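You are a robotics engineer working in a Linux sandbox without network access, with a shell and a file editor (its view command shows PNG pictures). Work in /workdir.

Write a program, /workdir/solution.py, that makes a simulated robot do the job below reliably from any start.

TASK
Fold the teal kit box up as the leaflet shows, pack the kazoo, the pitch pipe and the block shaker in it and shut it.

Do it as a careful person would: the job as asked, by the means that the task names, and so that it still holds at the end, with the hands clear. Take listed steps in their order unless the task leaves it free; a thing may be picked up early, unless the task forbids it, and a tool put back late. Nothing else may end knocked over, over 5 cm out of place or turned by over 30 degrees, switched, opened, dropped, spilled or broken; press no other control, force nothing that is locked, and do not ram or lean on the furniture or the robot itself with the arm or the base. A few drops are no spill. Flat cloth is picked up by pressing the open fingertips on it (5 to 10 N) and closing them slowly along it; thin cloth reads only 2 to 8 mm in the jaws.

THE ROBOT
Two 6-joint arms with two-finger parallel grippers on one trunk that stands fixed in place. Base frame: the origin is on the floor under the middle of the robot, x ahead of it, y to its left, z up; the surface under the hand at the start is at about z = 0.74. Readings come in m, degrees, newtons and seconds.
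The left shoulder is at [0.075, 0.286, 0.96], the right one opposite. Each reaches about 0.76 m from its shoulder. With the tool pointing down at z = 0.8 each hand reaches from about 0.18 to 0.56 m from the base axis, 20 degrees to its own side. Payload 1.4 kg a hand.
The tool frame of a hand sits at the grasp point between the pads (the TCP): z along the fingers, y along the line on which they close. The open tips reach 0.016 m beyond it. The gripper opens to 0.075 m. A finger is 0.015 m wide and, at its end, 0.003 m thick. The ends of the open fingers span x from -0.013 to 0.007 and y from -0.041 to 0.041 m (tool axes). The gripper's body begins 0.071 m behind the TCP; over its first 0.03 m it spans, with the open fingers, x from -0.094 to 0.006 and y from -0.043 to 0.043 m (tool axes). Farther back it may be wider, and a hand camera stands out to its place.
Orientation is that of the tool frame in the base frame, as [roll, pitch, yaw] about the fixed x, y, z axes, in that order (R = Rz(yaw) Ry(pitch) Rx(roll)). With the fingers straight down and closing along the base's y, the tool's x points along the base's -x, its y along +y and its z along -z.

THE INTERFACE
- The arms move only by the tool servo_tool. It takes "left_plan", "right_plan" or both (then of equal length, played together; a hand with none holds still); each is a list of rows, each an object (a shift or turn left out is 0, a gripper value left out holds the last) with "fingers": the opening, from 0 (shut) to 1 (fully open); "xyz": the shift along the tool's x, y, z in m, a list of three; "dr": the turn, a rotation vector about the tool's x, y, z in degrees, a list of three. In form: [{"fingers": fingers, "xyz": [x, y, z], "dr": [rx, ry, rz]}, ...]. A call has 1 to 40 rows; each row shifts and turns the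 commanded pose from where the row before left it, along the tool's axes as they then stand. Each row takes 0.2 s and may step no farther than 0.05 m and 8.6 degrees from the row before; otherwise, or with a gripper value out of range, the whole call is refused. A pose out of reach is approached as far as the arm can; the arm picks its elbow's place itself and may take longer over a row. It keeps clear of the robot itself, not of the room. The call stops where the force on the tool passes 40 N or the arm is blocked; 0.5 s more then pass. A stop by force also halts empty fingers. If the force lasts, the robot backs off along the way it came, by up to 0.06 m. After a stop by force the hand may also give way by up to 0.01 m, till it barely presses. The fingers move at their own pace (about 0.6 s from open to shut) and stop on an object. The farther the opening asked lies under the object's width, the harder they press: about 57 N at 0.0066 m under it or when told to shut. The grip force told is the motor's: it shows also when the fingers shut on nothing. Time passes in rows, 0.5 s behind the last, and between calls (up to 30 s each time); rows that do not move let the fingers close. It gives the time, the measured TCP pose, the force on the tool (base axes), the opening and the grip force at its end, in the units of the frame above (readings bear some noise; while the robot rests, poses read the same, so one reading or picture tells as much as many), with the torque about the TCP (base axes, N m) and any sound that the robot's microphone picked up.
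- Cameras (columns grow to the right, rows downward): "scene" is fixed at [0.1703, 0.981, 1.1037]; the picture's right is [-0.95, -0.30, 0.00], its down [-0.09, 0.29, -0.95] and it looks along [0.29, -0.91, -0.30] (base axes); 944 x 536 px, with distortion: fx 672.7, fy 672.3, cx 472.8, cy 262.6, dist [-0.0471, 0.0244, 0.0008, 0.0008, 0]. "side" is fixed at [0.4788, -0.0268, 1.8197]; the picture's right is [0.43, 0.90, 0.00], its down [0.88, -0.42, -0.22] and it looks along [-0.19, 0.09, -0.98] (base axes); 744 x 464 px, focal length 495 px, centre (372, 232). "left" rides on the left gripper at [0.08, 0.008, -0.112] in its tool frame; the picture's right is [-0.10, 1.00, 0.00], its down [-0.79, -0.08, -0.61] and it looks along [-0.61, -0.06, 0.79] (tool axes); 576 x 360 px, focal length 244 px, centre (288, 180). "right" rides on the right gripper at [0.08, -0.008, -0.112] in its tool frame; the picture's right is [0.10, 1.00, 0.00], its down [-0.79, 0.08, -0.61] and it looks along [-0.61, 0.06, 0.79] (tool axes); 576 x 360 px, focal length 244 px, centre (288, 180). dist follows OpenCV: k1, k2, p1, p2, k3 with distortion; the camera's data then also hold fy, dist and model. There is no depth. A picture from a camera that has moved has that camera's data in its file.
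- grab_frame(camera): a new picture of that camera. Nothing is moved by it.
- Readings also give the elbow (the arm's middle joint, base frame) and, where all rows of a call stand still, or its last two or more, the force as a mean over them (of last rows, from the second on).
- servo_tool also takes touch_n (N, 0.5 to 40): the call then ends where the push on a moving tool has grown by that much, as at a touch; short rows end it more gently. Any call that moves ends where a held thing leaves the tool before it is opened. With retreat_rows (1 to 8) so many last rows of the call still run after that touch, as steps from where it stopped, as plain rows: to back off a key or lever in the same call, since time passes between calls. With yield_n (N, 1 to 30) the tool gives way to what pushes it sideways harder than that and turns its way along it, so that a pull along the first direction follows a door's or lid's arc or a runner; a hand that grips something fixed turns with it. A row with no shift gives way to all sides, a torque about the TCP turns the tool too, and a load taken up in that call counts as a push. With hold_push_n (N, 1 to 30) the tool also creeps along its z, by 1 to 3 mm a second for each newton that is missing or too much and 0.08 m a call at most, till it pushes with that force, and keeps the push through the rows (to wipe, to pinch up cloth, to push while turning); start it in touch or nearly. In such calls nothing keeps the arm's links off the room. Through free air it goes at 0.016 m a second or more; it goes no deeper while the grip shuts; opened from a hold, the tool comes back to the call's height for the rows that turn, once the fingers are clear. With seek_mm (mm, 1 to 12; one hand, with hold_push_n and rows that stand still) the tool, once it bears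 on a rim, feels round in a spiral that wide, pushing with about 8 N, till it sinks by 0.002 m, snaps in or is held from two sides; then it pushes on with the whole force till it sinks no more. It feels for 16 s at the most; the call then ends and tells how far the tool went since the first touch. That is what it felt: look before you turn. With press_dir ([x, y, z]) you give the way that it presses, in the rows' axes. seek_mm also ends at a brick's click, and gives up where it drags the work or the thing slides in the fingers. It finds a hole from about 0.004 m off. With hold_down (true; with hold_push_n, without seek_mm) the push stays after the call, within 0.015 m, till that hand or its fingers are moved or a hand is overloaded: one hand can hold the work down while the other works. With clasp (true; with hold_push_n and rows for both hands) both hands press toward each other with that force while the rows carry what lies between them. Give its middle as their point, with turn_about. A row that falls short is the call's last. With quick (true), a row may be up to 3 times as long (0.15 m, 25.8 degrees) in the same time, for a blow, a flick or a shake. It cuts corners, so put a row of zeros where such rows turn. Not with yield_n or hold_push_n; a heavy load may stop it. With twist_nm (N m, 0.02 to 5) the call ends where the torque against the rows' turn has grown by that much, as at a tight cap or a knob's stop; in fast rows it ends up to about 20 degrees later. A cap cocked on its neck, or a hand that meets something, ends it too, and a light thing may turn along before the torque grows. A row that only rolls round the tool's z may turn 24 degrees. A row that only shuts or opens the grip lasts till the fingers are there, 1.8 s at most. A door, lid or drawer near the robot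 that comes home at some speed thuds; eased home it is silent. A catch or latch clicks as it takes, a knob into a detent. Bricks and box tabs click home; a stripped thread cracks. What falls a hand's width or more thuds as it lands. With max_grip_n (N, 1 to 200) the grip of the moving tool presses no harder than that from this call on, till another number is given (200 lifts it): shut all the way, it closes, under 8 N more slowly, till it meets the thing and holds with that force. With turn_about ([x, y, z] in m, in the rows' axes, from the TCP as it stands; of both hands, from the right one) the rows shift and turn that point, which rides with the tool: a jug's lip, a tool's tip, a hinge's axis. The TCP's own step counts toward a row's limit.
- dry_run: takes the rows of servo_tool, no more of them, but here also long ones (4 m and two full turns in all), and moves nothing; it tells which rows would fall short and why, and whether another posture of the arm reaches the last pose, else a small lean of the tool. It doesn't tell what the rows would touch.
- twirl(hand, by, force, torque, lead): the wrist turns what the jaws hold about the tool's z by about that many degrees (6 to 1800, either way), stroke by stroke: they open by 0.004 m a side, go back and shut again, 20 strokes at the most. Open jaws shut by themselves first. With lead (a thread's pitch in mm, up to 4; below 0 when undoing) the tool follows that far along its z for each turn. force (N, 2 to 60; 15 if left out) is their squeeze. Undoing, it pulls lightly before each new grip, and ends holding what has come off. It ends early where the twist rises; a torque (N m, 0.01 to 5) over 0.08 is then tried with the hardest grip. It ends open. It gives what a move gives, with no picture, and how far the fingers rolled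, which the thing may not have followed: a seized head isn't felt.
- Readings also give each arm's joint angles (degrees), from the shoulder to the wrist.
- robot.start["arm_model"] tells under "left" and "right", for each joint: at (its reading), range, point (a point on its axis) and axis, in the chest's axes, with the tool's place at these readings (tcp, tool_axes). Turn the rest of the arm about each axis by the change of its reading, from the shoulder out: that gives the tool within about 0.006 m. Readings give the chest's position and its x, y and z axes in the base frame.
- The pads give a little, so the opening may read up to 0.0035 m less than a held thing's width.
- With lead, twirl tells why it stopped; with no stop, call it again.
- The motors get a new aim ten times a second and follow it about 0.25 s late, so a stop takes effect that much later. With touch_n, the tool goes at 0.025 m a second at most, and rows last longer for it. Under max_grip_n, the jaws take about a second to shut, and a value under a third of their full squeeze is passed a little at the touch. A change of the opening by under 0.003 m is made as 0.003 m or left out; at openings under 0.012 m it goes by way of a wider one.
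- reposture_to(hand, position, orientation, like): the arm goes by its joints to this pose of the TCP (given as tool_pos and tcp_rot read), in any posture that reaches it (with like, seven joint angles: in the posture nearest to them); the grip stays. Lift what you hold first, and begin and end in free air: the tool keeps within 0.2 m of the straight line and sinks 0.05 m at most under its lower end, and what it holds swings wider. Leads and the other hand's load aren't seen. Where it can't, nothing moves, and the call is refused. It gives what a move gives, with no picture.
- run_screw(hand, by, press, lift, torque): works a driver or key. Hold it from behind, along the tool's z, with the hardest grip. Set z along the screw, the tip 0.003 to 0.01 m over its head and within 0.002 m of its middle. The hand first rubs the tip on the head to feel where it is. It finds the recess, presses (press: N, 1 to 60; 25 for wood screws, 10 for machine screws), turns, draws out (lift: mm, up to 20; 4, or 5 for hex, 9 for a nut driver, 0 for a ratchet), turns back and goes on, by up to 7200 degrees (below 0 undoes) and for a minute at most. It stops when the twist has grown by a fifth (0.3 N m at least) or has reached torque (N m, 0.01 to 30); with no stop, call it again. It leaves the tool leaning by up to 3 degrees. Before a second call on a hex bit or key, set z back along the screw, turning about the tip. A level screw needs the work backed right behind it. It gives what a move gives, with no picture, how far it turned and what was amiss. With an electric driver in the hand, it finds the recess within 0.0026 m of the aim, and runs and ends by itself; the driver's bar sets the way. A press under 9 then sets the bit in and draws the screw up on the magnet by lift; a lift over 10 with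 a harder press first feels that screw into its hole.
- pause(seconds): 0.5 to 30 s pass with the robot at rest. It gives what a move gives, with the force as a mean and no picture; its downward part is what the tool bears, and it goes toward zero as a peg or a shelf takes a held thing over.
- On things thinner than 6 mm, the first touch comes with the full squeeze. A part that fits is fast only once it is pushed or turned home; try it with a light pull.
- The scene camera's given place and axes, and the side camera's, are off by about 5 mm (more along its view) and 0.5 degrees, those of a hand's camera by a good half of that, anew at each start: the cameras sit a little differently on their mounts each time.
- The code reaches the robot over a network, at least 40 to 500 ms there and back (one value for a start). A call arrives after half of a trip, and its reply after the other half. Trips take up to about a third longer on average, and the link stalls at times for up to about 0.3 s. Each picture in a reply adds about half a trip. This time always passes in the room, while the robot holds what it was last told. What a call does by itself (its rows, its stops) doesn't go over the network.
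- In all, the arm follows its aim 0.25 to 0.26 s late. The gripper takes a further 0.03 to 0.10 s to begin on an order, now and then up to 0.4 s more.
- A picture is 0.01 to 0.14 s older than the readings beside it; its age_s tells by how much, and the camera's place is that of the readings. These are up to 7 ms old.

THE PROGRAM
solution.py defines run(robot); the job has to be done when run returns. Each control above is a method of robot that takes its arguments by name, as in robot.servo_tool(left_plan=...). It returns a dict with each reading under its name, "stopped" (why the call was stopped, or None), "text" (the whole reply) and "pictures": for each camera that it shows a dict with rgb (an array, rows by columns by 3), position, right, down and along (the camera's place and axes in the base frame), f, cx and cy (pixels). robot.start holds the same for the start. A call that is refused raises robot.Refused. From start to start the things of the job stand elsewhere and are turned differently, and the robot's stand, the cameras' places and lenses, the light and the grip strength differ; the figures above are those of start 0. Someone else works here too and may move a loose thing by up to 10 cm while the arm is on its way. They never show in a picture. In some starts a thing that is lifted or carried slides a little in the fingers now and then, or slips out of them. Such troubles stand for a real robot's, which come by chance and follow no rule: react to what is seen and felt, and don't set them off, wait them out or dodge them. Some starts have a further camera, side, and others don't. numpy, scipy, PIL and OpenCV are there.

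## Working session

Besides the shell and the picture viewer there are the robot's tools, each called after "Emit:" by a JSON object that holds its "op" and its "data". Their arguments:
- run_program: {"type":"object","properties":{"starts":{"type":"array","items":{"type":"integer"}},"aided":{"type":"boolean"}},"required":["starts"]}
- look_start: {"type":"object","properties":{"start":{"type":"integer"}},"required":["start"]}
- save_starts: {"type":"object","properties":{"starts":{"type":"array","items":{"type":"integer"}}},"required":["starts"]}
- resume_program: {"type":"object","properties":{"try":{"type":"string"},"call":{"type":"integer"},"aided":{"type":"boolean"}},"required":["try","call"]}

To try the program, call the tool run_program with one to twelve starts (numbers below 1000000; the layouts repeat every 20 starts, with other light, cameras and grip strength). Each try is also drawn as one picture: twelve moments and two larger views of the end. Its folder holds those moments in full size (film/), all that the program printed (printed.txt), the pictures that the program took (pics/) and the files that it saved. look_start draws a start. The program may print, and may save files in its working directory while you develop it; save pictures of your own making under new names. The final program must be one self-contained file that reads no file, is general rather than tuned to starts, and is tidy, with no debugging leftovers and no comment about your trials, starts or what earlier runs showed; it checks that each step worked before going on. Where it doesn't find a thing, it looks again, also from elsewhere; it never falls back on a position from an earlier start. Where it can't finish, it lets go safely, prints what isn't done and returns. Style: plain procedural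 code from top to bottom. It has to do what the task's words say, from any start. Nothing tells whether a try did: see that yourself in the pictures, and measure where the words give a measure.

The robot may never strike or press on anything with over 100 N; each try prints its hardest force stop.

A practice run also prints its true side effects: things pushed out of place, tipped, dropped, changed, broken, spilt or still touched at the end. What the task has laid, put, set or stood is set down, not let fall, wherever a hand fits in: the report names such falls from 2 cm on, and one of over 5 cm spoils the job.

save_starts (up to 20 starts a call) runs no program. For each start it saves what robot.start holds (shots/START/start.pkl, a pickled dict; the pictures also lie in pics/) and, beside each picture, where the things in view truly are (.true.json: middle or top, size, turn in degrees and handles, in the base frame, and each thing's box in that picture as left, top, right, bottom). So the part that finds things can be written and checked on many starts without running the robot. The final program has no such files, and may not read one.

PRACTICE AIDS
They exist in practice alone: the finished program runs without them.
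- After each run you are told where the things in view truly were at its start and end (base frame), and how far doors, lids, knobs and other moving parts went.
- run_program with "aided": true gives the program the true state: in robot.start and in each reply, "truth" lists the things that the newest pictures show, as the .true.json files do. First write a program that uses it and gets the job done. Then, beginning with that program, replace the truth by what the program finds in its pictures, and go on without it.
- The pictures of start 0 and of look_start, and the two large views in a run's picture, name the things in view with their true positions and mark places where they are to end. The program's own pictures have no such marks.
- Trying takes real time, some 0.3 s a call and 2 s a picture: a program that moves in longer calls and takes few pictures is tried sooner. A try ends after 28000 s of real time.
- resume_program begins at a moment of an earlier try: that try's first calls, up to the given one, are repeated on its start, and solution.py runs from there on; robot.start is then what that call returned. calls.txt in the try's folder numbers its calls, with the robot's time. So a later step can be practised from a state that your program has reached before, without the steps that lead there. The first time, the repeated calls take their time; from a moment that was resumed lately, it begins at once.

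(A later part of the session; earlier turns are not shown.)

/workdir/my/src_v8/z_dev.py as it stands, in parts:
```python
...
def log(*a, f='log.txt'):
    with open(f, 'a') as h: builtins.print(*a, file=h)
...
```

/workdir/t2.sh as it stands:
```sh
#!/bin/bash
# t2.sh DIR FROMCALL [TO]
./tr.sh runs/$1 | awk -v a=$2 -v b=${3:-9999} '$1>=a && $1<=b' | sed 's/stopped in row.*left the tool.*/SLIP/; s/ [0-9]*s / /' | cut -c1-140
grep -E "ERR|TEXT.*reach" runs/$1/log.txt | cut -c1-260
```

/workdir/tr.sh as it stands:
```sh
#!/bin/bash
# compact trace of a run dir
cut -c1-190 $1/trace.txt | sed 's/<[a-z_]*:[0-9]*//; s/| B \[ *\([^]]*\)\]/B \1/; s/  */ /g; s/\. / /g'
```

Emit:
{"op": "run_program", "data": {"starts": [0,3,8,12,13,16], "aided": true}}

```text
start 0: the program ran to its end; ended at 50 s after 22 calls; force stops 0; side effects: none; picture: runs/085_start0/film.png
truly, at the start (base frame, m): teal kit box middle [0.45, 0.16, 0.741], turned -3.0 degrees; kazoo middle [0.48, -0.272, 0.753], turned -97.0 degrees; teal kit box inside top [0.45, 0.161, 0.743], turned -3.0 degrees; pitch pipe middle [0.27, -0.079, 0.749], turned 146.0 degrees; block shaker middle [0.498, -0.082, 0.755], turned 129.0 degrees; teal kit box left front ear middle [0.341, 0.053, 0.741], turned to -0.0 degrees (shut 90.0, open 0.0); teal kit box left side middle [0.346, 0.164, 0.741], turned to 0.0 degrees (shut 90.0, open 0.0); teal kit box front wall middle [0.445, 0.051, 0.741], turned to -0.0 degrees (shut 90.0, open 0.0); teal kit box wall top middle [0.444, 0.025, 0.741], turned to -0.0 degrees (shut 90.0, open 0.0); teal kit box inner wall middle [0.442, -0.001, 0.741], turned to 0.0 degrees (shut 90.0, open 0.0); teal kit box left back ear middle [0.351, 0.273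, 0.741], turned to 0.0 degrees (shut 90.0, open 0.0); teal kit box back wall middle [0.455, 0.269, 0.741], turned to -0.0 degrees (shut 90.0, open 0.0); teal kit box right front ear middle [0.549, 0.043, 0.741], turned to -0.0 degrees (shut 90.0, open 0.0); blue patch lead middle [0.315, -0.457, 0.743]; teal kit box right side middle [0.554, 0.155, 0.741], turned to 0.0 degrees (shut 90.0, open 0.0); yellow patch lead middle [0.395, -0.457, 0.743]
truly, at the end (base frame, m): teal kit box middle [0.45, 0.16, 0.741], turned -3.0 degrees; kazoo middle [0.48, -0.272, 0.753], turned -97.0 degrees; teal kit box inside top [0.45, 0.161, 0.743], turned -3.0 degrees; pitch pipe middle [0.27, -0.079, 0.749], turned 146.0 degrees; block shaker middle [0.498, -0.082, 0.755], turned 129.0 degrees; blue patch lead middle [0.315, -0.457, 0.743]; teal kit box left lid wing middle [0.365, 0.38, 0.741], turned to 0.0 degrees (shut 90.0, open 0.0); yellow patch lead middle [0.395, -0.457, 0.743]; blue patch plug middle [0.295, -0.562, 0.747], turned 111.0 degrees; blue patch plug middle [0.335, -0.562, 0.747], turned 12.0 degrees; teal kit box left back ear middle [0.351, 0.273, 0.741], turned to 0.0 degrees (shut 90.0, open 0.0); yellow patch plug middle [0.375, -0.562, 0.747], turned 171.0 degrees; teal kit box lid middle [0.459, 0.373, 0.741], turned to 0.0 degrees (shut 90.0, open 0.0); teal kit box lid flap middle [0.464, 0.472, 0.741], turned to 0.0 degrees (shut 90.0, open 0.0); yellow patch plug middle [0.415, -0.562, 0.747], turned 14.0 degrees; red patch lead middle [0.475, -0.457, 0.743]
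truly, parts that move: teal kit box left front ear turns from 90 (shut) to 0 (open) degrees: -0 at the start, -0 to -0 on the way, -0 at the end; teal kit box left side turns from 90 (shut) to 0 (open) degrees: 0 at the start, 0 to 0 on the way, 0 at the end; teal kit box front wall turns from 90 (shut) to 0 (open) degrees: -0 at the start, -0 to -0 on the way, -0 at the end; teal kit box wall top turns from 90 (shut) to 0 (open) degrees: -0 at the start, -0 to -0 on the way, -0 at the end; teal kit box inner wall turns from 90 (shut) to 0 (open) degrees: 0 at the start, 0 to 0 on the way, 0 at the end; teal kit box left back ear turns from 90 (shut) to 0 (open) degrees: 0 at the start, 0 to 0 on the way, 0 at the end; teal kit box back wall turns from 90 (shut) to 0 (open) degrees: -0 at the start, -0 to -0 on the way, -0 at the end; teal kit box right front ear turns from 90 (shut) to 0 (open) degrees: -0 at the start, -0 to -0 on the way, -0 at the end

start 3: the program ran to its end; ended at 993 s after 379 calls; force stops 0; side effects: none; picture: runs/085_start3/film.png
truly, at the start (base frame, m): teal kit box middle [0.302, 0.08, 0.741], turned 4.0 degrees; kazoo middle [0.207, -0.195, 0.753], turned -138.0 degrees; teal kit box inside top [0.302, 0.082, 0.743], turned 4.0 degrees; pitch pipe middle [0.566, -0.137, 0.749], turned -70.0 degrees; block shaker middle [0.337, -0.183, 0.755], turned -142.0 degrees; teal kit box left side middle [0.199, 0.072, 0.741], turned to 0.0 degrees (shut 90.0, open 0.0); teal kit box inner wall middle [0.315, -0.08, 0.741], turned to 0.0 degrees (shut 90.0, open 0.0); teal kit box front wall middle [0.311, -0.029, 0.741], turned to -0.0 degrees (shut 90.0, open 0.0); teal kit box left front ear middle [0.207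, -0.039, 0.741], turned to -0.0 degrees (shut 90.0, open 0.0); teal kit box wall top middle [0.313, -0.055, 0.741], turned to -0.0 degrees (shut 90.0, open 0.0); teal kit box back wall middle [0.294, 0.189, 0.741], turned to -0.0 degrees (shut 90.0, open 0.0); teal kit box left back ear middle [0.191, 0.181, 0.741], turned to 0.0 degrees (shut 90.0, open 0.0); teal kit box right side middle [0.406, 0.088, 0.741], turned to 0.0 degrees (shut 90.0, open 0.0); teal kit box right front ear middle [0.415, -0.023, 0.741], turned to -0.0 degrees (shut 90.0, open 0.0); teal kit box right back ear middle [0.398, 0.196, 0.741], turned to 0.0 degrees (shut 90.0, open 0.0); teal kit box lid middle [0.286, 0.293, 0.741], turned to 0.0 degrees (shut 90.0, open 0.0)
truly, at the end (base frame, m): teal kit box middle [0.328, 0.057, 0.742], turned -4.0 degrees; kazoo middle [0.207, -0.195, 0.753], turned -138.0 degrees; teal kit box inside top [0.328, 0.059, 0.743], turned -4.0 degrees; pitch pipe middle [0.566, -0.137, 0.749], turned -70.0 degrees; block shaker middle [0.337, -0.183, 0.755], turned -142.0 degrees; yellow patch lead middle [0.295, -0.507, 0.743]; teal kit box lid flap middle [0.352, 0.369, 0.742], turned to 0.0 degrees (shut 90.0, open 0.0); blue patch lead middle [0.215, -0.507, 0.743]; red patch lead middle [0.375, -0.507, 0.743]; teal kit box left lid wing middle [0.251, 0.28, 0.742], turned to 0.0 degrees (shut 90.0, open 0.0); teal kit box lid middle [0.345, 0.27, 0.741], turned to 0.0 degrees (shut 90.0, open 0.0); yellow patch lead middle [0.455, -0.507, 0.743]; yellow patch plug middle [0.275, -0.612, 0.747], turned 171.0 degrees; yellow patch plug middle [0.315, -0.612, 0.747], turned 14.0 degrees; blue patch plug middle [0.235, -0.612, 0.747], turned 12.0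 degrees; red patch plug middle [0.355, -0.612, 0.747], turned 128.0 degrees
truly, parts that move: teal kit box left side turns from 90 (shut) to 0 (open) degrees: 0 at the start, 0 to 132.7 on the way, 79.1 at the end; teal kit box inner wall turns from 90 (shut) to 0 (open) degrees: 0 at the start, -1.7 to 116.7 on the way, 61.5 at the end; teal kit box front wall turns from 90 (shut) to 0 (open) degrees: -0 at the start, -0.1 to 88 on the way, 49.1 at the end; teal kit box left front ear turns from 90 (shut) to 0 (open) degrees: -0 at the start, -0 to 142.7 on the way, 85 at the end; teal kit box wall top turns from 90 (shut) to 0 (open) degrees: -0 at the start, -0.2 to 136 on the way, 34.7 at the end; teal kit box back wall turns from 90 (shut) to 0 (open) degrees: -0 at the start, -0.1 to 0.4 on the way, -0 at the end; teal kit box left back ear turns from 90 (shut) to 0 (open) degrees: 0 at the start, 0 to 146.9 on the way, 87.1 at the end; teal kit box right side turns from 90 (shut) to 0 (open) degrees: 0 at the start, 0 to 133.5 on the way, 79.7 at the end

start 8: the program ran to its end; ended at 1494 s after 513 calls; force stops 0; side effects: none; picture: runs/085_start8/film.png
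truly, at the start (base frame, m): teal kit box middle [0.433, 0.174, 0.741], turned -3.0 degrees; kazoo middle [0.333, -0.059, 0.753], turned 142.0 degrees; teal kit box inside top [0.433, 0.176, 0.743], turned -3.0 degrees; pitch pipe middle [0.452, -0.118, 0.749], turned -1.0 degrees; block shaker middle [0.588, -0.124, 0.755], turned -3.0 degrees; teal kit box left side middle [0.329, 0.18, 0.741], turned to 0.0 degrees (shut 90.0, open 0.0); teal kit box left back ear middle [0.335, 0.288, 0.741], turned to 0.0 degrees (shut 90.0, open 0.0); teal kit box back wall middle [0.439, 0.284, 0.741], turned to -0.0 degrees (shut 90.0, open 0.0); teal kit box inner wall middle [0.425, 0.014, 0.741], turned to 0.0 degrees (shut 90.0, open 0.0); teal kit box left front ear middle [0.323, 0.068, 0.741], turned to -0.0 degrees (shut 90.0, open 0.0); teal kit box wall top middle [0.426, 0.039, 0.741], turned to -0.0 degrees (shut 90.0, open 0.0); teal kit box left lid wing middle [0.35, 0.395, 0.741], turned to 0.0 degrees (shut 90.0, open 0.0); teal kit box front wall middle [0.427, 0.065, 0.741], turned to -0.0 degrees (shut 90.0, open 0.0); teal kit box lid middle [0.444, 0.387, 0.741], turned to 0.0 degrees (shut 90.0, open 0.0); teal kit box right side middle [0.537, 0.169, 0.741], turned to 0.0 degrees (shut 90.0, open 0.0); teal kit box right back ear middle [0.543, 0.277, 0.741], turned to 0.0 degrees (shut 90.0, open 0.0)
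truly, at the end (base frame, m): teal kit box middle [0.353, 0.04, 0.742], turned -5.0 degrees; kazoo middle [0.406, -0.262, 0.753], turned -172.0 degrees; teal kit box inside top [0.353, 0.041, 0.743], turned -5.0 degrees; pitch pipe middle [0.337, -0.191, 0.749], turned -16.0 degrees; block shaker middle [0.588, -0.124, 0.755], turned -3.0 degrees; blue patch lead middle [0.366, -0.457, 0.743]; teal kit box lid flap middle [0.378, 0.351, 0.742], turned to 0.0 degrees (shut 90.0, open 0.0); blue patch plug middle [0.345, -0.562, 0.747], turned 111.0 degrees; yellow patch lead middle [0.445, -0.456, 0.743]; blue patch plug middle [0.385, -0.562, 0.747], turned 12.0 degrees; teal kit box left lid wing middle [0.276, 0.263, 0.742], turned to 0.1 degrees (shut 90.0, open 0.0); teal kit box lid middle [0.37, 0.252, 0.741], turned to 0.0 degrees (shut 90.0, open 0.0); yellow patch plug middle [0.425, -0.562, 0.747], turned 171.0 degrees; yellow patch plug middle [0.465, -0.562, 0.747], turned 14.0 degrees; teal kit box right lid wing middle [0.464, 0.247, 0.742], turned to 0.4 degrees (shut 90.0, open 0.0); red patch lead middle [0.525, -0.457, 0.743]
truly, parts that move: teal kit box left side turns from 90 (shut) to 0 (open) degrees: 0 at the start, 0 to 133.4 on the way, 79.5 at the end; teal kit box left back ear turns from 90 (shut) to 0 (open) degrees: 0 at the start, 0 to 145.5 on the way, 85.5 at the end; teal kit box back wall turns from 90 (shut) to 0 (open) degrees: -0 at the start, -0.1 to 1.3 on the way, -0 at the end; teal kit box inner wall turns from 90 (shut) to 0 (open) degrees: 0 at the start, -7.7 to 102.9 on the way, 58.8 at the end; teal kit box left front ear turns from 90 (shut) to 0 (open) degrees: -0 at the start, -0 to 141.6 on the way, 84.4 at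 the end; teal kit box wall top turns from 90 (shut) to 0 (open) degrees: -0 at the start, -0.2 to 134.5 on the way, 37.6 at the end; teal kit box left lid wing turns from 90 (shut) to 0 (open) degrees: 0 at the start, 0 to 0.1 on the way, 0.1 at the end; teal kit box front wall turns from 90 (shut) to 0 (open) degrees: -0 at the start, -1.8 to 86 on the way, 47.7 at the end

start 12: the program ran to its end; ended at 1148 s after 429 calls; force stops 0; side effects: none; picture: runs/085_start12/film.png
truly, at the start (base frame, m): teal kit box middle [0.36, 0.215, 0.741], turned 21.0 degrees; kazoo middle [0.305, -0.216, 0.753], turned 131.0 degrees; teal kit box inside top [0.36, 0.216, 0.743], turned 21.0 degrees; pitch pipe middle [0.376, -0.081, 0.749], turned 48.0 degrees; block shaker middle [0.485, -0.054, 0.755], turned -6.0 degrees; teal kit box left side middle [0.263, 0.177, 0.741], turned to 0.0 degrees (shut 90.0, open 0.0); teal kit box left front ear middle [0.304, 0.073, 0.741], turned to -0.0 degrees (shut 90.0, open 0.0); teal kit box front wall middle [0.4, 0.113, 0.741], turned to -0.0 degrees (shut 90.0, open 0.0); teal kit box wall top middle [0.41, 0.089, 0.741], turned to -0.0 degrees (shut 90.0, open 0.0); teal kit box inner wall middle [0.419, 0.065, 0.741], turned to 0.0 degrees (shut 90.0, open 0.0); teal kit box left back ear middle [0.224, 0.278, 0.741], turned to 0.0 degrees (shut 90.0, open 0.0); teal kit box back wall middle [0.321, 0.316, 0.741], turned to -0.0 degrees (shut 90.0, open 0.0); yellow patch lead middle [0.395, -0.407, 0.743]; blue patch lead middle [0.315, -0.407, 0.743]; teal kit box right side middle [0.458, 0.252, 0.741], turned to 0.0 degrees (shut 90.0, open 0.0); teal kit box right front ear middle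 [0.498, 0.148, 0.741], turned to -0.0 degrees (shut 90.0, open 0.0)
truly, at the end (base frame, m): teal kit box middle [0.353, 0.036, 0.742], turned -5.0 degrees; kazoo middle [0.305, -0.216, 0.753], turned 131.0 degrees; teal kit box inside top [0.353, 0.037, 0.743], turned -5.0 degrees; pitch pipe middle [0.398, -0.263, 0.749], turned 19.0 degrees; block shaker middle [0.453, -0.194, 0.755], turned 6.0 degrees; blue patch lead middle [0.315, -0.407, 0.743]; blue patch plug middle [0.295, -0.512, 0.747], turned 111.0 degrees; blue patch plug middle [0.335, -0.512, 0.747], turned 12.0 degrees; teal kit box lid flap middle [0.378, 0.348, 0.742], turned to 0.0 degrees (shut 90.0, open 0.0); yellow patch lead middle [0.395, -0.407, 0.743]; yellow patch plug middle [0.375, -0.512, 0.747], turned 171.0 degrees; yellow patch plug middle [0.415, -0.512, 0.747], turned 14.0 degrees; teal kit box left lid wing middle [0.276, 0.259, 0.742], turned to 0.0 degrees (shut 90.0, open 0.0); teal kit box lid middle [0.37, 0.248, 0.741], turned to 0.0 degrees (shut 90.0, open 0.0); red patch plug middle [0.455, -0.512, 0.747], turned 128.0 degrees; red patch lead middle [0.475, -0.407, 0.743]
truly, parts that move: teal kit box left side turns from 90 (shut) to 0 (open) degrees: 0 at the start, 0 to 134.1 on the way, 80 at the end; teal kit box left front ear turns from 90 (shut) to 0 (open) degrees: -0 at the start, -0 to 141.5 on the way, 84.3 at the end; teal kit box front wall turns from 90 (shut) to 0 (open) degrees: -0 at the start, -0 to 90.8 on the way, 51.2 at the end; teal kit box wall top turns from 90 (shut) to 0 (open) degrees: -0 at the start, -0.2 to 135.4 on the way, 31.9 at the end; teal kit box inner wall turns from 90 (shut) to 0 (open) degrees: 0 at the start, -2.7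 to 105.4 on the way, 61.1 at the end; teal kit box left back ear turns from 90 (shut) to 0 (open) degrees: 0 at the start, 0 to 143.2 on the way, 84.5 at the end; teal kit box back wall turns from 90 (shut) to 0 (open) degrees: -0 at the start, -0.1 to 0.7 on the way, -0 at the end; teal kit box right side turns from 90 (shut) to 0 (open) degrees: 0 at the start, 0 to 126.1 on the way, 75 at the end

start 13: the program ran to its end; ended at 1005 s after 349 calls; force stops 0; side effects: none; picture: runs/085_start13/film.png
truly, at the start (base frame, m): teal kit box middle [0.365, 0.103, 0.741], turned -3.0 degrees; kazoo middle [0.323, -0.196, 0.753], turned 91.0 degrees; teal kit box inside top [0.365, 0.104, 0.743], turned -3.0 degrees; pitch pipe middle [0.555, -0.205, 0.749], turned 166.0 degrees; block shaker middle [0.412, -0.341, 0.755], turned -123.0 degrees; teal kit box left side middle [0.261, 0.108, 0.741], turned to 0.0 degrees (shut 90.0, open 0.0); teal kit box front wall middle [0.359, -0.007, 0.741], turned to -0.0 degrees (shut 90.0, open 0.0); teal kit box left front ear middle [0.255, -0.003, 0.741], turned to -0.0 degrees (shut 90.0, open 0.0); teal kit box wall top middle [0.357, -0.032, 0.741], turned to -0.0 degrees (shut 90.0, open 0.0); teal kit box inner wall middle [0.356, -0.058, 0.741], turned to 0.0 degrees (shut 90.0, open 0.0); teal kit box back wall middle [0.371, 0.212, 0.741], turned to -0.0 degrees (shut 90.0, open 0.0); teal kit box right side middle [0.469, 0.097, 0.741], turned to 0.0 degrees (shut 90.0, open 0.0); teal kit box left back ear middle [0.267, 0.217, 0.741], turned to 0.0 degrees (shut 90.0, open 0.0); teal kit box right front ear middle [0.462, -0.015, 0.741], turned to -0.0 degrees (shut 90.0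, open 0.0); teal kit box right back ear middle [0.475, 0.205, 0.741], turned to 0.0 degrees (shut 90.0, open 0.0); leaflet middle [0.61, 0.089, 0.873], turned -91.0 degrees
truly, at the end (base frame, m): teal kit box middle [0.351, 0.05, 0.742], turned -2.0 degrees; kazoo middle [0.323, -0.196, 0.753], turned 91.0 degrees; teal kit box inside top [0.351, 0.052, 0.743], turned -2.0 degrees; pitch pipe middle [0.555, -0.205, 0.749], turned 166.0 degrees; block shaker middle [0.412, -0.341, 0.755], turned -123.0 degrees; teal kit box lid flap middle [0.363, 0.362, 0.742], turned to 0.0 degrees (shut 90.0, open 0.0); yellow patch lead middle [0.345, -0.557, 0.743]; blue patch lead middle [0.265, -0.557, 0.743]; teal kit box left lid wing middle [0.265, 0.27, 0.742], turned to 0.0 degrees (shut 90.0, open 0.0); teal kit box lid middle [0.359, 0.263, 0.741], turned to 0.0 degrees (shut 90.0, open 0.0); red patch lead middle [0.425, -0.557, 0.743]; teal kit box right lid wing middle [0.453, 0.262, 0.742], turned to 0.1 degrees (shut 90.0, open 0.0); yellow patch plug middle [0.325, -0.662, 0.747], turned 171.0 degrees; blue patch plug middle [0.285, -0.662, 0.747], turned 12.0 degrees; yellow patch lead middle [0.505, -0.557, 0.743]; yellow patch plug middle [0.365, -0.662, 0.747], turned 14.0 degrees
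truly, parts that move: teal kit box left side turns from 90 (shut) to 0 (open) degrees: 0 at the start, 0 to 134.4 on the way, 80.2 at the end; teal kit box front wall turns from 90 (shut) to 0 (open) degrees: -0 at the start, -0.1 to 86.6 on the way, 48.3 at the end; teal kit box left front ear turns from 90 (shut) to 0 (open) degrees: -0 at the start, -0.5 to 137 on the way, 81.5 at the end; teal kit box wall top turns from 90 (shut) to 0 (open) degrees: -0 at the start, -0.2 to 136.5 on the way, 36.1 at the end; teal kit box inner wall turns from 90 (shut) to 0 (open) degrees: 0 at the start, -6.8 to 107.6 on the way, 56.8 at the end; teal kit box back wall turns from 90 (shut) to 0 (open) degrees: -0 at the start, -0.1 to 0.4 on the way, -0 at the end; teal kit box right side turns from 90 (shut) to 0 (open) degrees: 0 at the start, 0 to 129.4 on the way, 77.1 at the end; teal kit box left back ear turns from 90 (shut) to 0 (open) degrees: 0 at the start, -0.5 to 143.1 on the way, 84.7 at the end

start 16: the program ran to its end; ended at 956 s after 390 calls; force stops 0; side effects: none; picture: runs/085_start16/film.png
truly, at the start (base frame, m): teal kit box middle [0.302, 0.129, 0.741], turned 3.0 degrees; kazoo middle [0.296, -0.254, 0.753], turned 32.0 degrees; teal kit box inside top [0.302, 0.131, 0.743], turned 3.0 degrees; pitch pipe middle [0.2, -0.14, 0.749], turned -154.0 degrees; block shaker middle [0.425, -0.207, 0.755], turned 19.0 degrees; teal kit box front wall middle [0.308, 0.02, 0.741], turned to -0.0 degrees (shut 90.0, open 0.0); teal kit box wall top middle [0.309, -0.006, 0.741], turned to -0.0 degrees (shut 90.0, open 0.0); teal kit box left front ear middle [0.204, 0.012, 0.741], turned to -0.0 degrees (shut 90.0,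 open 0.0); teal kit box inner wall middle [0.311, -0.031, 0.741], turned to 0.0 degrees (shut 90.0, open 0.0); teal kit box left side middle [0.198, 0.123, 0.741], turned to 0.0 degrees (shut 90.0, open 0.0); teal kit box right front ear middle [0.412, 0.023, 0.741], turned to -0.0 degrees (shut 90.0, open 0.0); teal kit box right side middle [0.406, 0.135, 0.741], turned to 0.0 degrees (shut 90.0, open 0.0); teal kit box back wall middle [0.296, 0.238, 0.741], turned to -0.0 degrees (shut 90.0, open 0.0); teal kit box left back ear middle [0.192, 0.232, 0.741], turned to 0.0 degrees (shut 90.0, open 0.0); teal kit box right back ear middle [0.4, 0.243, 0.741], turned to 0.0 degrees (shut 90.0, open 0.0); leaflet middle [0.566, 0.144, 0.873], turned -85.0 degrees
truly, at the end (base frame, m): teal kit box middle [0.323, 0.051, 0.742], turned -3.0 degrees; kazoo middle [0.296, -0.254, 0.753], turned 32.0 degrees; teal kit box inside top [0.323, 0.052, 0.743], turned -3.0 degrees; pitch pipe middle [0.2, -0.14, 0.749], turned -154.0 degrees; block shaker middle [0.425, -0.207, 0.755], turned 19.0 degrees; teal kit box lid flap middle [0.337, 0.363, 0.742], turned to 0.0 degrees (shut 90.0, open 0.0); yellow patch lead middle [0.295, -0.507, 0.743]; red patch lead middle [0.375, -0.507, 0.743]; blue patch lead middle [0.215, -0.507, 0.743]; teal kit box left lid wing middle [0.239, 0.271, 0.742], turned to 0.0 degrees (shut 90.0, open 0.0); teal kit box lid middle [0.333, 0.264, 0.741], turned to -0.0 degrees (shut 90.0, open 0.0); yellow patch lead middle [0.455, -0.507, 0.743]; yellow patch plug middle [0.315, -0.612, 0.747], turned 14.0 degrees; yellow patch plug middle [0.275, -0.612, 0.747], turned 171.0 degrees; red patch plug middle [0.355, -0.612, 0.747], turned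 128.0 degrees; blue patch plug middle [0.235, -0.612, 0.747], turned 12.0 degrees
truly, parts that move: teal kit box front wall turns from 90 (shut) to 0 (open) degrees: -0 at the start, -0 to 86.1 on the way, 48.6 at the end; teal kit box wall top turns from 90 (shut) to 0 (open) degrees: -0 at the start, -0.2 to 131.2 on the way, 42.1 at the end; teal kit box left front ear turns from 90 (shut) to 0 (open) degrees: -0 at the start, -0 to 139.7 on the way, 83.2 at the end; teal kit box inner wall turns from 90 (shut) to 0 (open) degrees: 0 at the start, -2 to 17.1 on the way, 4.6 at the end; teal kit box left side turns from 90 (shut) to 0 (open) degrees: 0 at the start, 0 to 134 on the way, 77.9 at the end; teal kit box right front ear turns from 90 (shut) to 0 (open) degrees: -0 at the start, -0 to 144.8 on the way, 86.2 at the end; teal kit box right side turns from 90 (shut) to 0 (open) degrees: 0 at the start, 0 to 133.3 on the way, 79.6 at the end; teal kit box back wall turns from 90 (shut) to 0 (open) degrees: -0 at the start, -0.1 to 0.2 on the way, -0 at the end
```

```bash
cd /workdir && cat > sm.sh <<'E'
#!/bin/bash
# sm.sh RUN : step summary
for d in runs/$1_*; do echo "# ${d#runs/}"; grep -E "^!!|ERR|== ${2:-[0-9]+} |FAILED|SOUND" $d/log.txt | sed -E 's/ real [0-9]*//; s/\| l \[.*//; s/\.( |\])/\1/g; s/  +/ /g' | cut -c1-${3:-170}; done
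E
chmod +x sm.sh; ./sm.sh 085 5
```

```text
# 085_start0
!! Trying to find the box and the instruments: the right hand cannot reach [0.4, 0.07, 0.84].
[12 35s] FAILED | | box [450 160 -3] 
ERR error("OpenCV(4.12.0) :-1: error: (-5:Bad argument) in function 'filter2D'\n> Overload resolution failed:\n> - src is not a numpy array, neither a scalar\n> - Expecte
# 085_start12
[356 979s] == 5 raise_front_wall | nS76 nFE84 FW49 WT34 IW3 nBE85 fS90 fFE87 fBE84 | box [360 38 -4]
!! Trying to lock the inner wall: the inner wall does not fold down over the ears.
[366 999s] FAILED | nS92 nFE106 FW91 WT16 IW105 nBE85 fS90 fFE97 fBE84 | box [360 38 -4] 
!! Trying to lock the inner wall: the inner wall does not fold down over the ears.
[395 1067s] FAILED | nS92 nFE109 FW70 WT16 IW105 nBE84 BW1 fS92 fFE110 fBE84 | box [357 37 -4] 
!! Trying to lock the inner wall: the inner wall does not fold down over the ears.
[421 1127s] FAILED | nS92 nFE115 FW69 WT17 IW103 nBE84 fS91 fFE89 fBE84 | box [357 36 -4] 
!! Not done: lock the inner wall; fold the lid's wings and flap up; square the back ears; fold the back wall up; pack the instruments; shut the lid.
# 085_start13
[276 828s] == 5 raise_front_wall | nS74 FW47 nFE82 WT39 IW-1 fS90 nBE85 fFE87 fBE83 | box [353 51 -2]
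!! Trying to lock the inner wall: the inner wall does not fold down over the ears.
[286 848s] FAILED | nS92 FW86 nFE110 WT9 IW108 fS90 nBE85 fFE89 fBE83 | box [353 51 -2] 
!! Trying to lock the inner wall: the inner wall does not fold down over the ears.
[312 914s] FAILED | nS92 FW67 nFE110 WT20 IW101 fS91 nBE85 fFE89 fBE83 | box [354 50 -2] 
!! Trying to lock the inner wall: the inner wall does not fold down over the ears.
[341 984s] FAILED | nS90 FW66 nFE113 WT22 IW97 fS90 nBE85 fFE88 fBE83 | box [354 50 -2] 
!! Not done: lock the inner wall; fold the lid's wings and flap up; square the back ears; fold the back wall up; pack the instruments; shut the lid.
# 085_start16
[341 865s] == 5 raise_front_wall | FW49 WT32 nFE83 IW3 nS74 fFE87 fS90 nBE85 fBE84 | box [324 51 -3]
!! Trying to lock the inner wall: a move was cut short (out of reach).
[346 875s] FAILED | FW76 WT77 nFE102 IW9 nS78 fFE89 fS90 nBE85 fBE84 | box [324 51 -3] 
!! Trying to lock the inner wall: the box does not look as it should.
[363 914s] FAILED | FW49 WT42 nFE83 IW5 nS78 fFE86 fS80 nBE85 fBE84 | box [323 51 -3] 
!! Trying to lock the inner wall: the box does not look as it should.
[381 944s] FAILED | FW49 WT42 nFE83 IW5 nS78 fFE86 fS80 nBE85 fBE84 | box [323 51 -3] 
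!! Not done: lock the inner wall; fold the lid's wings and flap up; square the back ears; fold the back wall up; pack the instruments; shut the lid.
# 085_start3
[311 854s] == 5 raise_front_wall | nS72 IW3 FW47 nFE85 WT34 nBE87 fS90 fFE87 fBE84 | box [332 57 -3]
!! Trying to lock the inner wall: the inner wall does not fold down over the ears.
[321 873s] FAILED | nS92 IW21 FW79 nFE118 WT87 nBE87 fS90 fFE89 fBE84 | box [332 57 -3] 
!! Trying to lock the inner wall: the inner wall does not fold down over the ears.
[353 947s] FAILED | nS92 IW117 FW88 nFE102 WT8 nBE87 fS90 fFE90 fBE84 | box [329 57 -4] 
!! Trying to lock the inner wall: the box does not look as it should.
[370 980s] FAILED | nS79 IW62 FW49 nFE85 WT35 nBE87 fS80 fFE86 fBE84 | box [328 57 -4] 
!! Not done: lock the inner wall; fold the lid's wings and flap up; square the back ears; fold the back wall up; pack the instruments; shut the lid.
# 085_start8
!! Trying to fold the front wall up: the inner wall does not stay up.
[325 1036s] FAILED | nS78 nBE86 IW7 nFE84 WT80 fS74 fBE84 fFE84 | box [486 175 -33] 
[440 1306s] == 5 raise_front_wall | nS76 nBE86 IW-1 nFE84 WT41 FW45 fS90 fBE84 fFE87 | box [362 43 -4]
!! Trying to lock the inner wall: the inner wall does not fold down over the ears.
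[450 1328s] FAILED | nS92 nBE86 IW103 nFE112 WT13 FW86 fS90 fBE84 fFE89 | box [363 44 -3] 
!! Trying to lock the inner wall: the inner wall does not fold down over the ears.
[476 1396s] FAILED | nS92 nBE86 IW102 nFE114 WT19 FW68 fS92 fBE84 fFE110 | box [359 42 -4] 
!! Trying to lock the inner wall: the inner wall does not fold down over the ears.
[505 1472s] FAILED | nS92 nBE86 IW99 nFE114 WT21 FW67 fS91 fBE84 fFE89 | box [358 39 -4] 
!! Not done: lock the inner wall; fold the lid's wings and flap up; square the back ears; fold the back wall up; pack the instruments; shut the lid.
```

```bash
cd /workdir && ./t2.sh 085_start13 272 286; ./t2.sh 085_start3 311 321; ./t2.sh 085_start16 343 346; grep -E "pinch IW|fit l.*WT" runs/085_start13/log.txt runs/085_start8/log.txt -h | sed -E 's/ real [0-9]*//; s/ok [0-9\/]* d\[[^]]*\]//' | cut -c1-150
```

```text
272 close_on:307 | WT80 IW3 B 354 49 -1 | r[ -15.4 -133 19.1] g2.2/32 F[ 0 -1 3.] 
273 close_on:307 | B 354 49 -1 | r[ -15.4 -133.1 19.1] g2.2/32 F[ 1 -1 2.] 
274 pull_front_wall:1077 | FW82 nFE87 WT15 IW-7 fS91 fFE89 B 352 51 -2 | r[-19.2 -85.9 66.2] g2.2/32 F[-4 -7 -1.] 
275 pull_front_wall:1078 | B 352 52 -2 
276 pull_front_wall:1080 | FW47 nFE82 WT39 IW-1 fFE87 B 353 51 -2 | r[ -14.4 -116.5 105.4] g44.8/0 F[-0 1 -1.] 
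278 roll_inner_wall:1118 | B 353 51 -2 | r[ -55.1 -167.5 60 ] g55.7/0 F[-1 1 3.] 
279 roll_inner_wall:1119 | FW64 WT66 IW2 fFE88 B 353 51 -2 | r[-55.2 -96 50.9] g70.7/0 F[ 0 -2 2.] 
280 insist:256 | nS75 FW68 nFE92 WT80 IW4 B 353 51 -2 | r[-56.1 -82.6 42.1] g64.0/1 F[-4 -2 4.] 
281 insist:256 | nS82 FW71 nFE105 WT91 IW5 B 353 51 -2 | r[-55.5 -75 34.1] g56.0/1 F[-2 -1 5.] 
282 insist:256 | nS89 nFE108 WT98 IW8 fFE89 B 353 51 -2 | r[-56 -73.2 29.5] g52.5/1 F[-1 -1 6.] 
283 insist:256 | nS91 FW72 nFE110 WT87 IW24 fFE92 B 353 51 -2 | r[-56.2 -70.5 29.6] g44.5/22 F[ 1 -5 8.] 
284 insist:256 | nS92 FW74 WT82 IW32 fFE89 B 353 51 -2 | r[-56.8 -71.2 31.4] g42.2/21 F[-2 -6 13.] 
285 insist:256 | FW82 WT30 IW87 B 353 51 -2 | r[-56.7 -69.6 33.1] g37.4/21 F[-1 -5 13.] 
286 insist:256 | FW86 WT9 IW108 fFE89 B 353 51 -2 | r[-56.7 -68.4 36 ] g35.2/21 F[-2 -5 11.] 
311 pull_front_wall:1080 | IW3 FW47 nFE85 WT34 fFE87 B 332 57 -3 | r[ -14.7 -116.5 105.6] g45.2/0 F[-0 -0 -2.] 
313 roll_inner_wall:1118 | B 332 57 -3 | r[ -55.9 -168.1 60 ] g56.2/0 F[2 0 1.] 
314 roll_inner_wall:1119 | IW6 FW65 WT62 fFE88 B 332 57 -3 | r[-57.9 -96.3 50.2] g71.1/0 F[ 0 -1 2.] 
315 insist:256 | IW8 FW69 nFE95 WT76 B 332 57 -3 | r[-57.1 -81.5 42 ] g64.3/1 F[-2 -3 4.] 
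316 insist:256 | nS80 IW9 FW75 nFE111 WT84 B 332 57 -3 | r[-55.9 -73.4 35.1] g56.5/1 F[-2 -2 5.] 
317 insist:256 | nS91 IW10 nFE116 WT95 B 332 57 -3 | r[-55.8 -71 27.6] g51.8/2 F[-3 -1 6.] 
318 insist:256 | nS92 IW17 FW76 nFE117 WT91 fFE90 B 332 57 -3 | r[-56.8 -69.6 29.6] g43.9/13 F[-0 -6 10.] 
319 insist:256 | fFE89 B 332 57 -3 | r[-56.9 -70.8 32.3] g41.6/23 F[ 0 -8 15.] 
320 insist:256 | FW78 WT90 B 332 57 -3 | r[-56.6 -71.4 36.4] g40.5/21 F[-1 -8 15.] 
321 insist:256 | IW21 FW79 WT87 B 332 57 -3 | r[-56.6 -71.8 40.6] g41.2/25 F[-1 -7 13.] 
343 roll_inner_wall:1118 | B 324 51 -3 | r[ -53.7 -168.8 59.5] g56.1/0 F[-1 0 1.] 
344 roll_inner_wall:1119 | FW67 WT60 IW6 fFE88 B 324 51 -3 | r[-56.6 -97.5 50.2] g71.0/0 F[-1 -2 2.] 
345 insist:256 | FW75 WT70 nFE96 IW7 nS75 B 324 51 -3 | r[-56.6 -81.6 42.3] g64.0/0 F[-2 -2 2.] 
346 insist:256 | FW76 WT77 nFE102 IW9 nS78 B 324 51 -3 | r[-56.5 -76.5 38.7] g56.3/0 F[-2 -3 4.] 
   TEXT right hand out of reach, approached as far as the arm can: row 3 (row 3: the arm would meet the robot's body; short by 0.005 m and 2.0 degrees)
  189 fit l  WT6/0(n36) box [360. 101.  -0.] err [ 0. -9. -0.]
     pinch IW i20 g75 F16 A0 | i18 g67 F15 A0 | i21 g59 F25 A48 bias 0
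  197 fit l  WT15/15(n23) box [370. 106.  -4.] err [ 1. -7. -1.]
     pinch IW i20 g75 F16 A14 | i19 g69 F15 A14 | i19 g52 F23 A58 bias 0
  205 fit l  WT16/23(n42) box [382. 115.  -8.] err [ 1. -7. -0.]
     pinch IW i20 g75 F17 A24 | i18 g66 F16 A24 | i19 g52 F23 A73 bias 0
  215 fit l  WT30/34(n41) box [386. 115. -10.] err [ 2. -7. -1.]
     pinch IW i23 g75 F17 A35 | i22 g63 F15 A38 | i26 g44 F23 A98 | i27 g27 F28 A119 | i28 g27 F27 A121 | i27 g19 F28 A137 bias 0
  227 fit l  WT82/81(n53) box [388. 112. -11.] err [ 3. -8. -1.]
  241 fit l  WT10/0(n36) box [363. 110.  -1.] err [-17.   2.   1.]
     pinch IW i19 g74 F17 A0 | i14 g63 F15 A0 | i18 g51 F24 A3 bias 0
  249 fit l  WT6/3(n34) box [378. 121.  -5.] err [-16.   3.   2.]
     pinch IW i17 g75 F18 A3 | i15 g66 F15 A3 | i18 g53 F24 A40 bias 0
  258 fit l  WT9/7(n30) box [393. 130. -11.] err [-16.   3.   1.]
     pinch IW i17 g75 F16 A9 | i14 g65 F15 A9 | i19 g52 F22 A10 bias 0
  266 fit l  WT10/8(n34) box [411. 140. -17.] err [-17.   4.   2.]
     pinch IW i16 g75 F14 A10 | i16 g68 F16 A10 | i21 g51 F21 A11 bias 0
  274 fit l  WT11/9(n23) box [426. 149. -21.] err [-16.   4.   1.]
     pinch IW i16 g75 F17 A11 | i16 g68 F15 A11 | i24 g52 F24 A13 bias 0
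  282 fit l  WT12/10(n25) box [436. 157. -23.] err [-16.   4.   1.]
     pinch IW i16 g75 F15 A13 | i15 g66 F15 A13 | i22 g52 F23 A41 bias 0
  290 fit l  WT11/10(n35) box [449. 167. -26.] err [-16.   4.   2.]
     pinch IW i17 g75 F16 A13 | i16 g68 F13 A13 | i17 g52 F20 A15 bias 0
  298 fit l  WT13/12(n43) box [458. 175. -28.] err [-15.   4.   1.]
     pinch IW i18 g75 F15 A15 | i17 g68 F15 A15 | i25 g52 F22 A54 bias 0
  306 fit l  WT17/18(n48) box [472. 183. -31.] err [-15.   5.   2.]
     pinch IW i18 g75 F15 A23 | i17 g66 F15 A23 | i25 g54 F20 A78 bias 0
  314 fit l  WT34/33(n49) box [474. 182. -31.] err [-14.   4.   2.]
     pinch IW i24 g75 F15 A40 | i20 g60 F15 A45 | i33 g46 F20 A100 | i33 g34 F20 A116 | i34 g34 F21 A117 | i32 g21 F19 A147 bias 0
  335 fit l  WT86/80(n42) box [472. 176. -32.] err [-14.   1.   1.]
```

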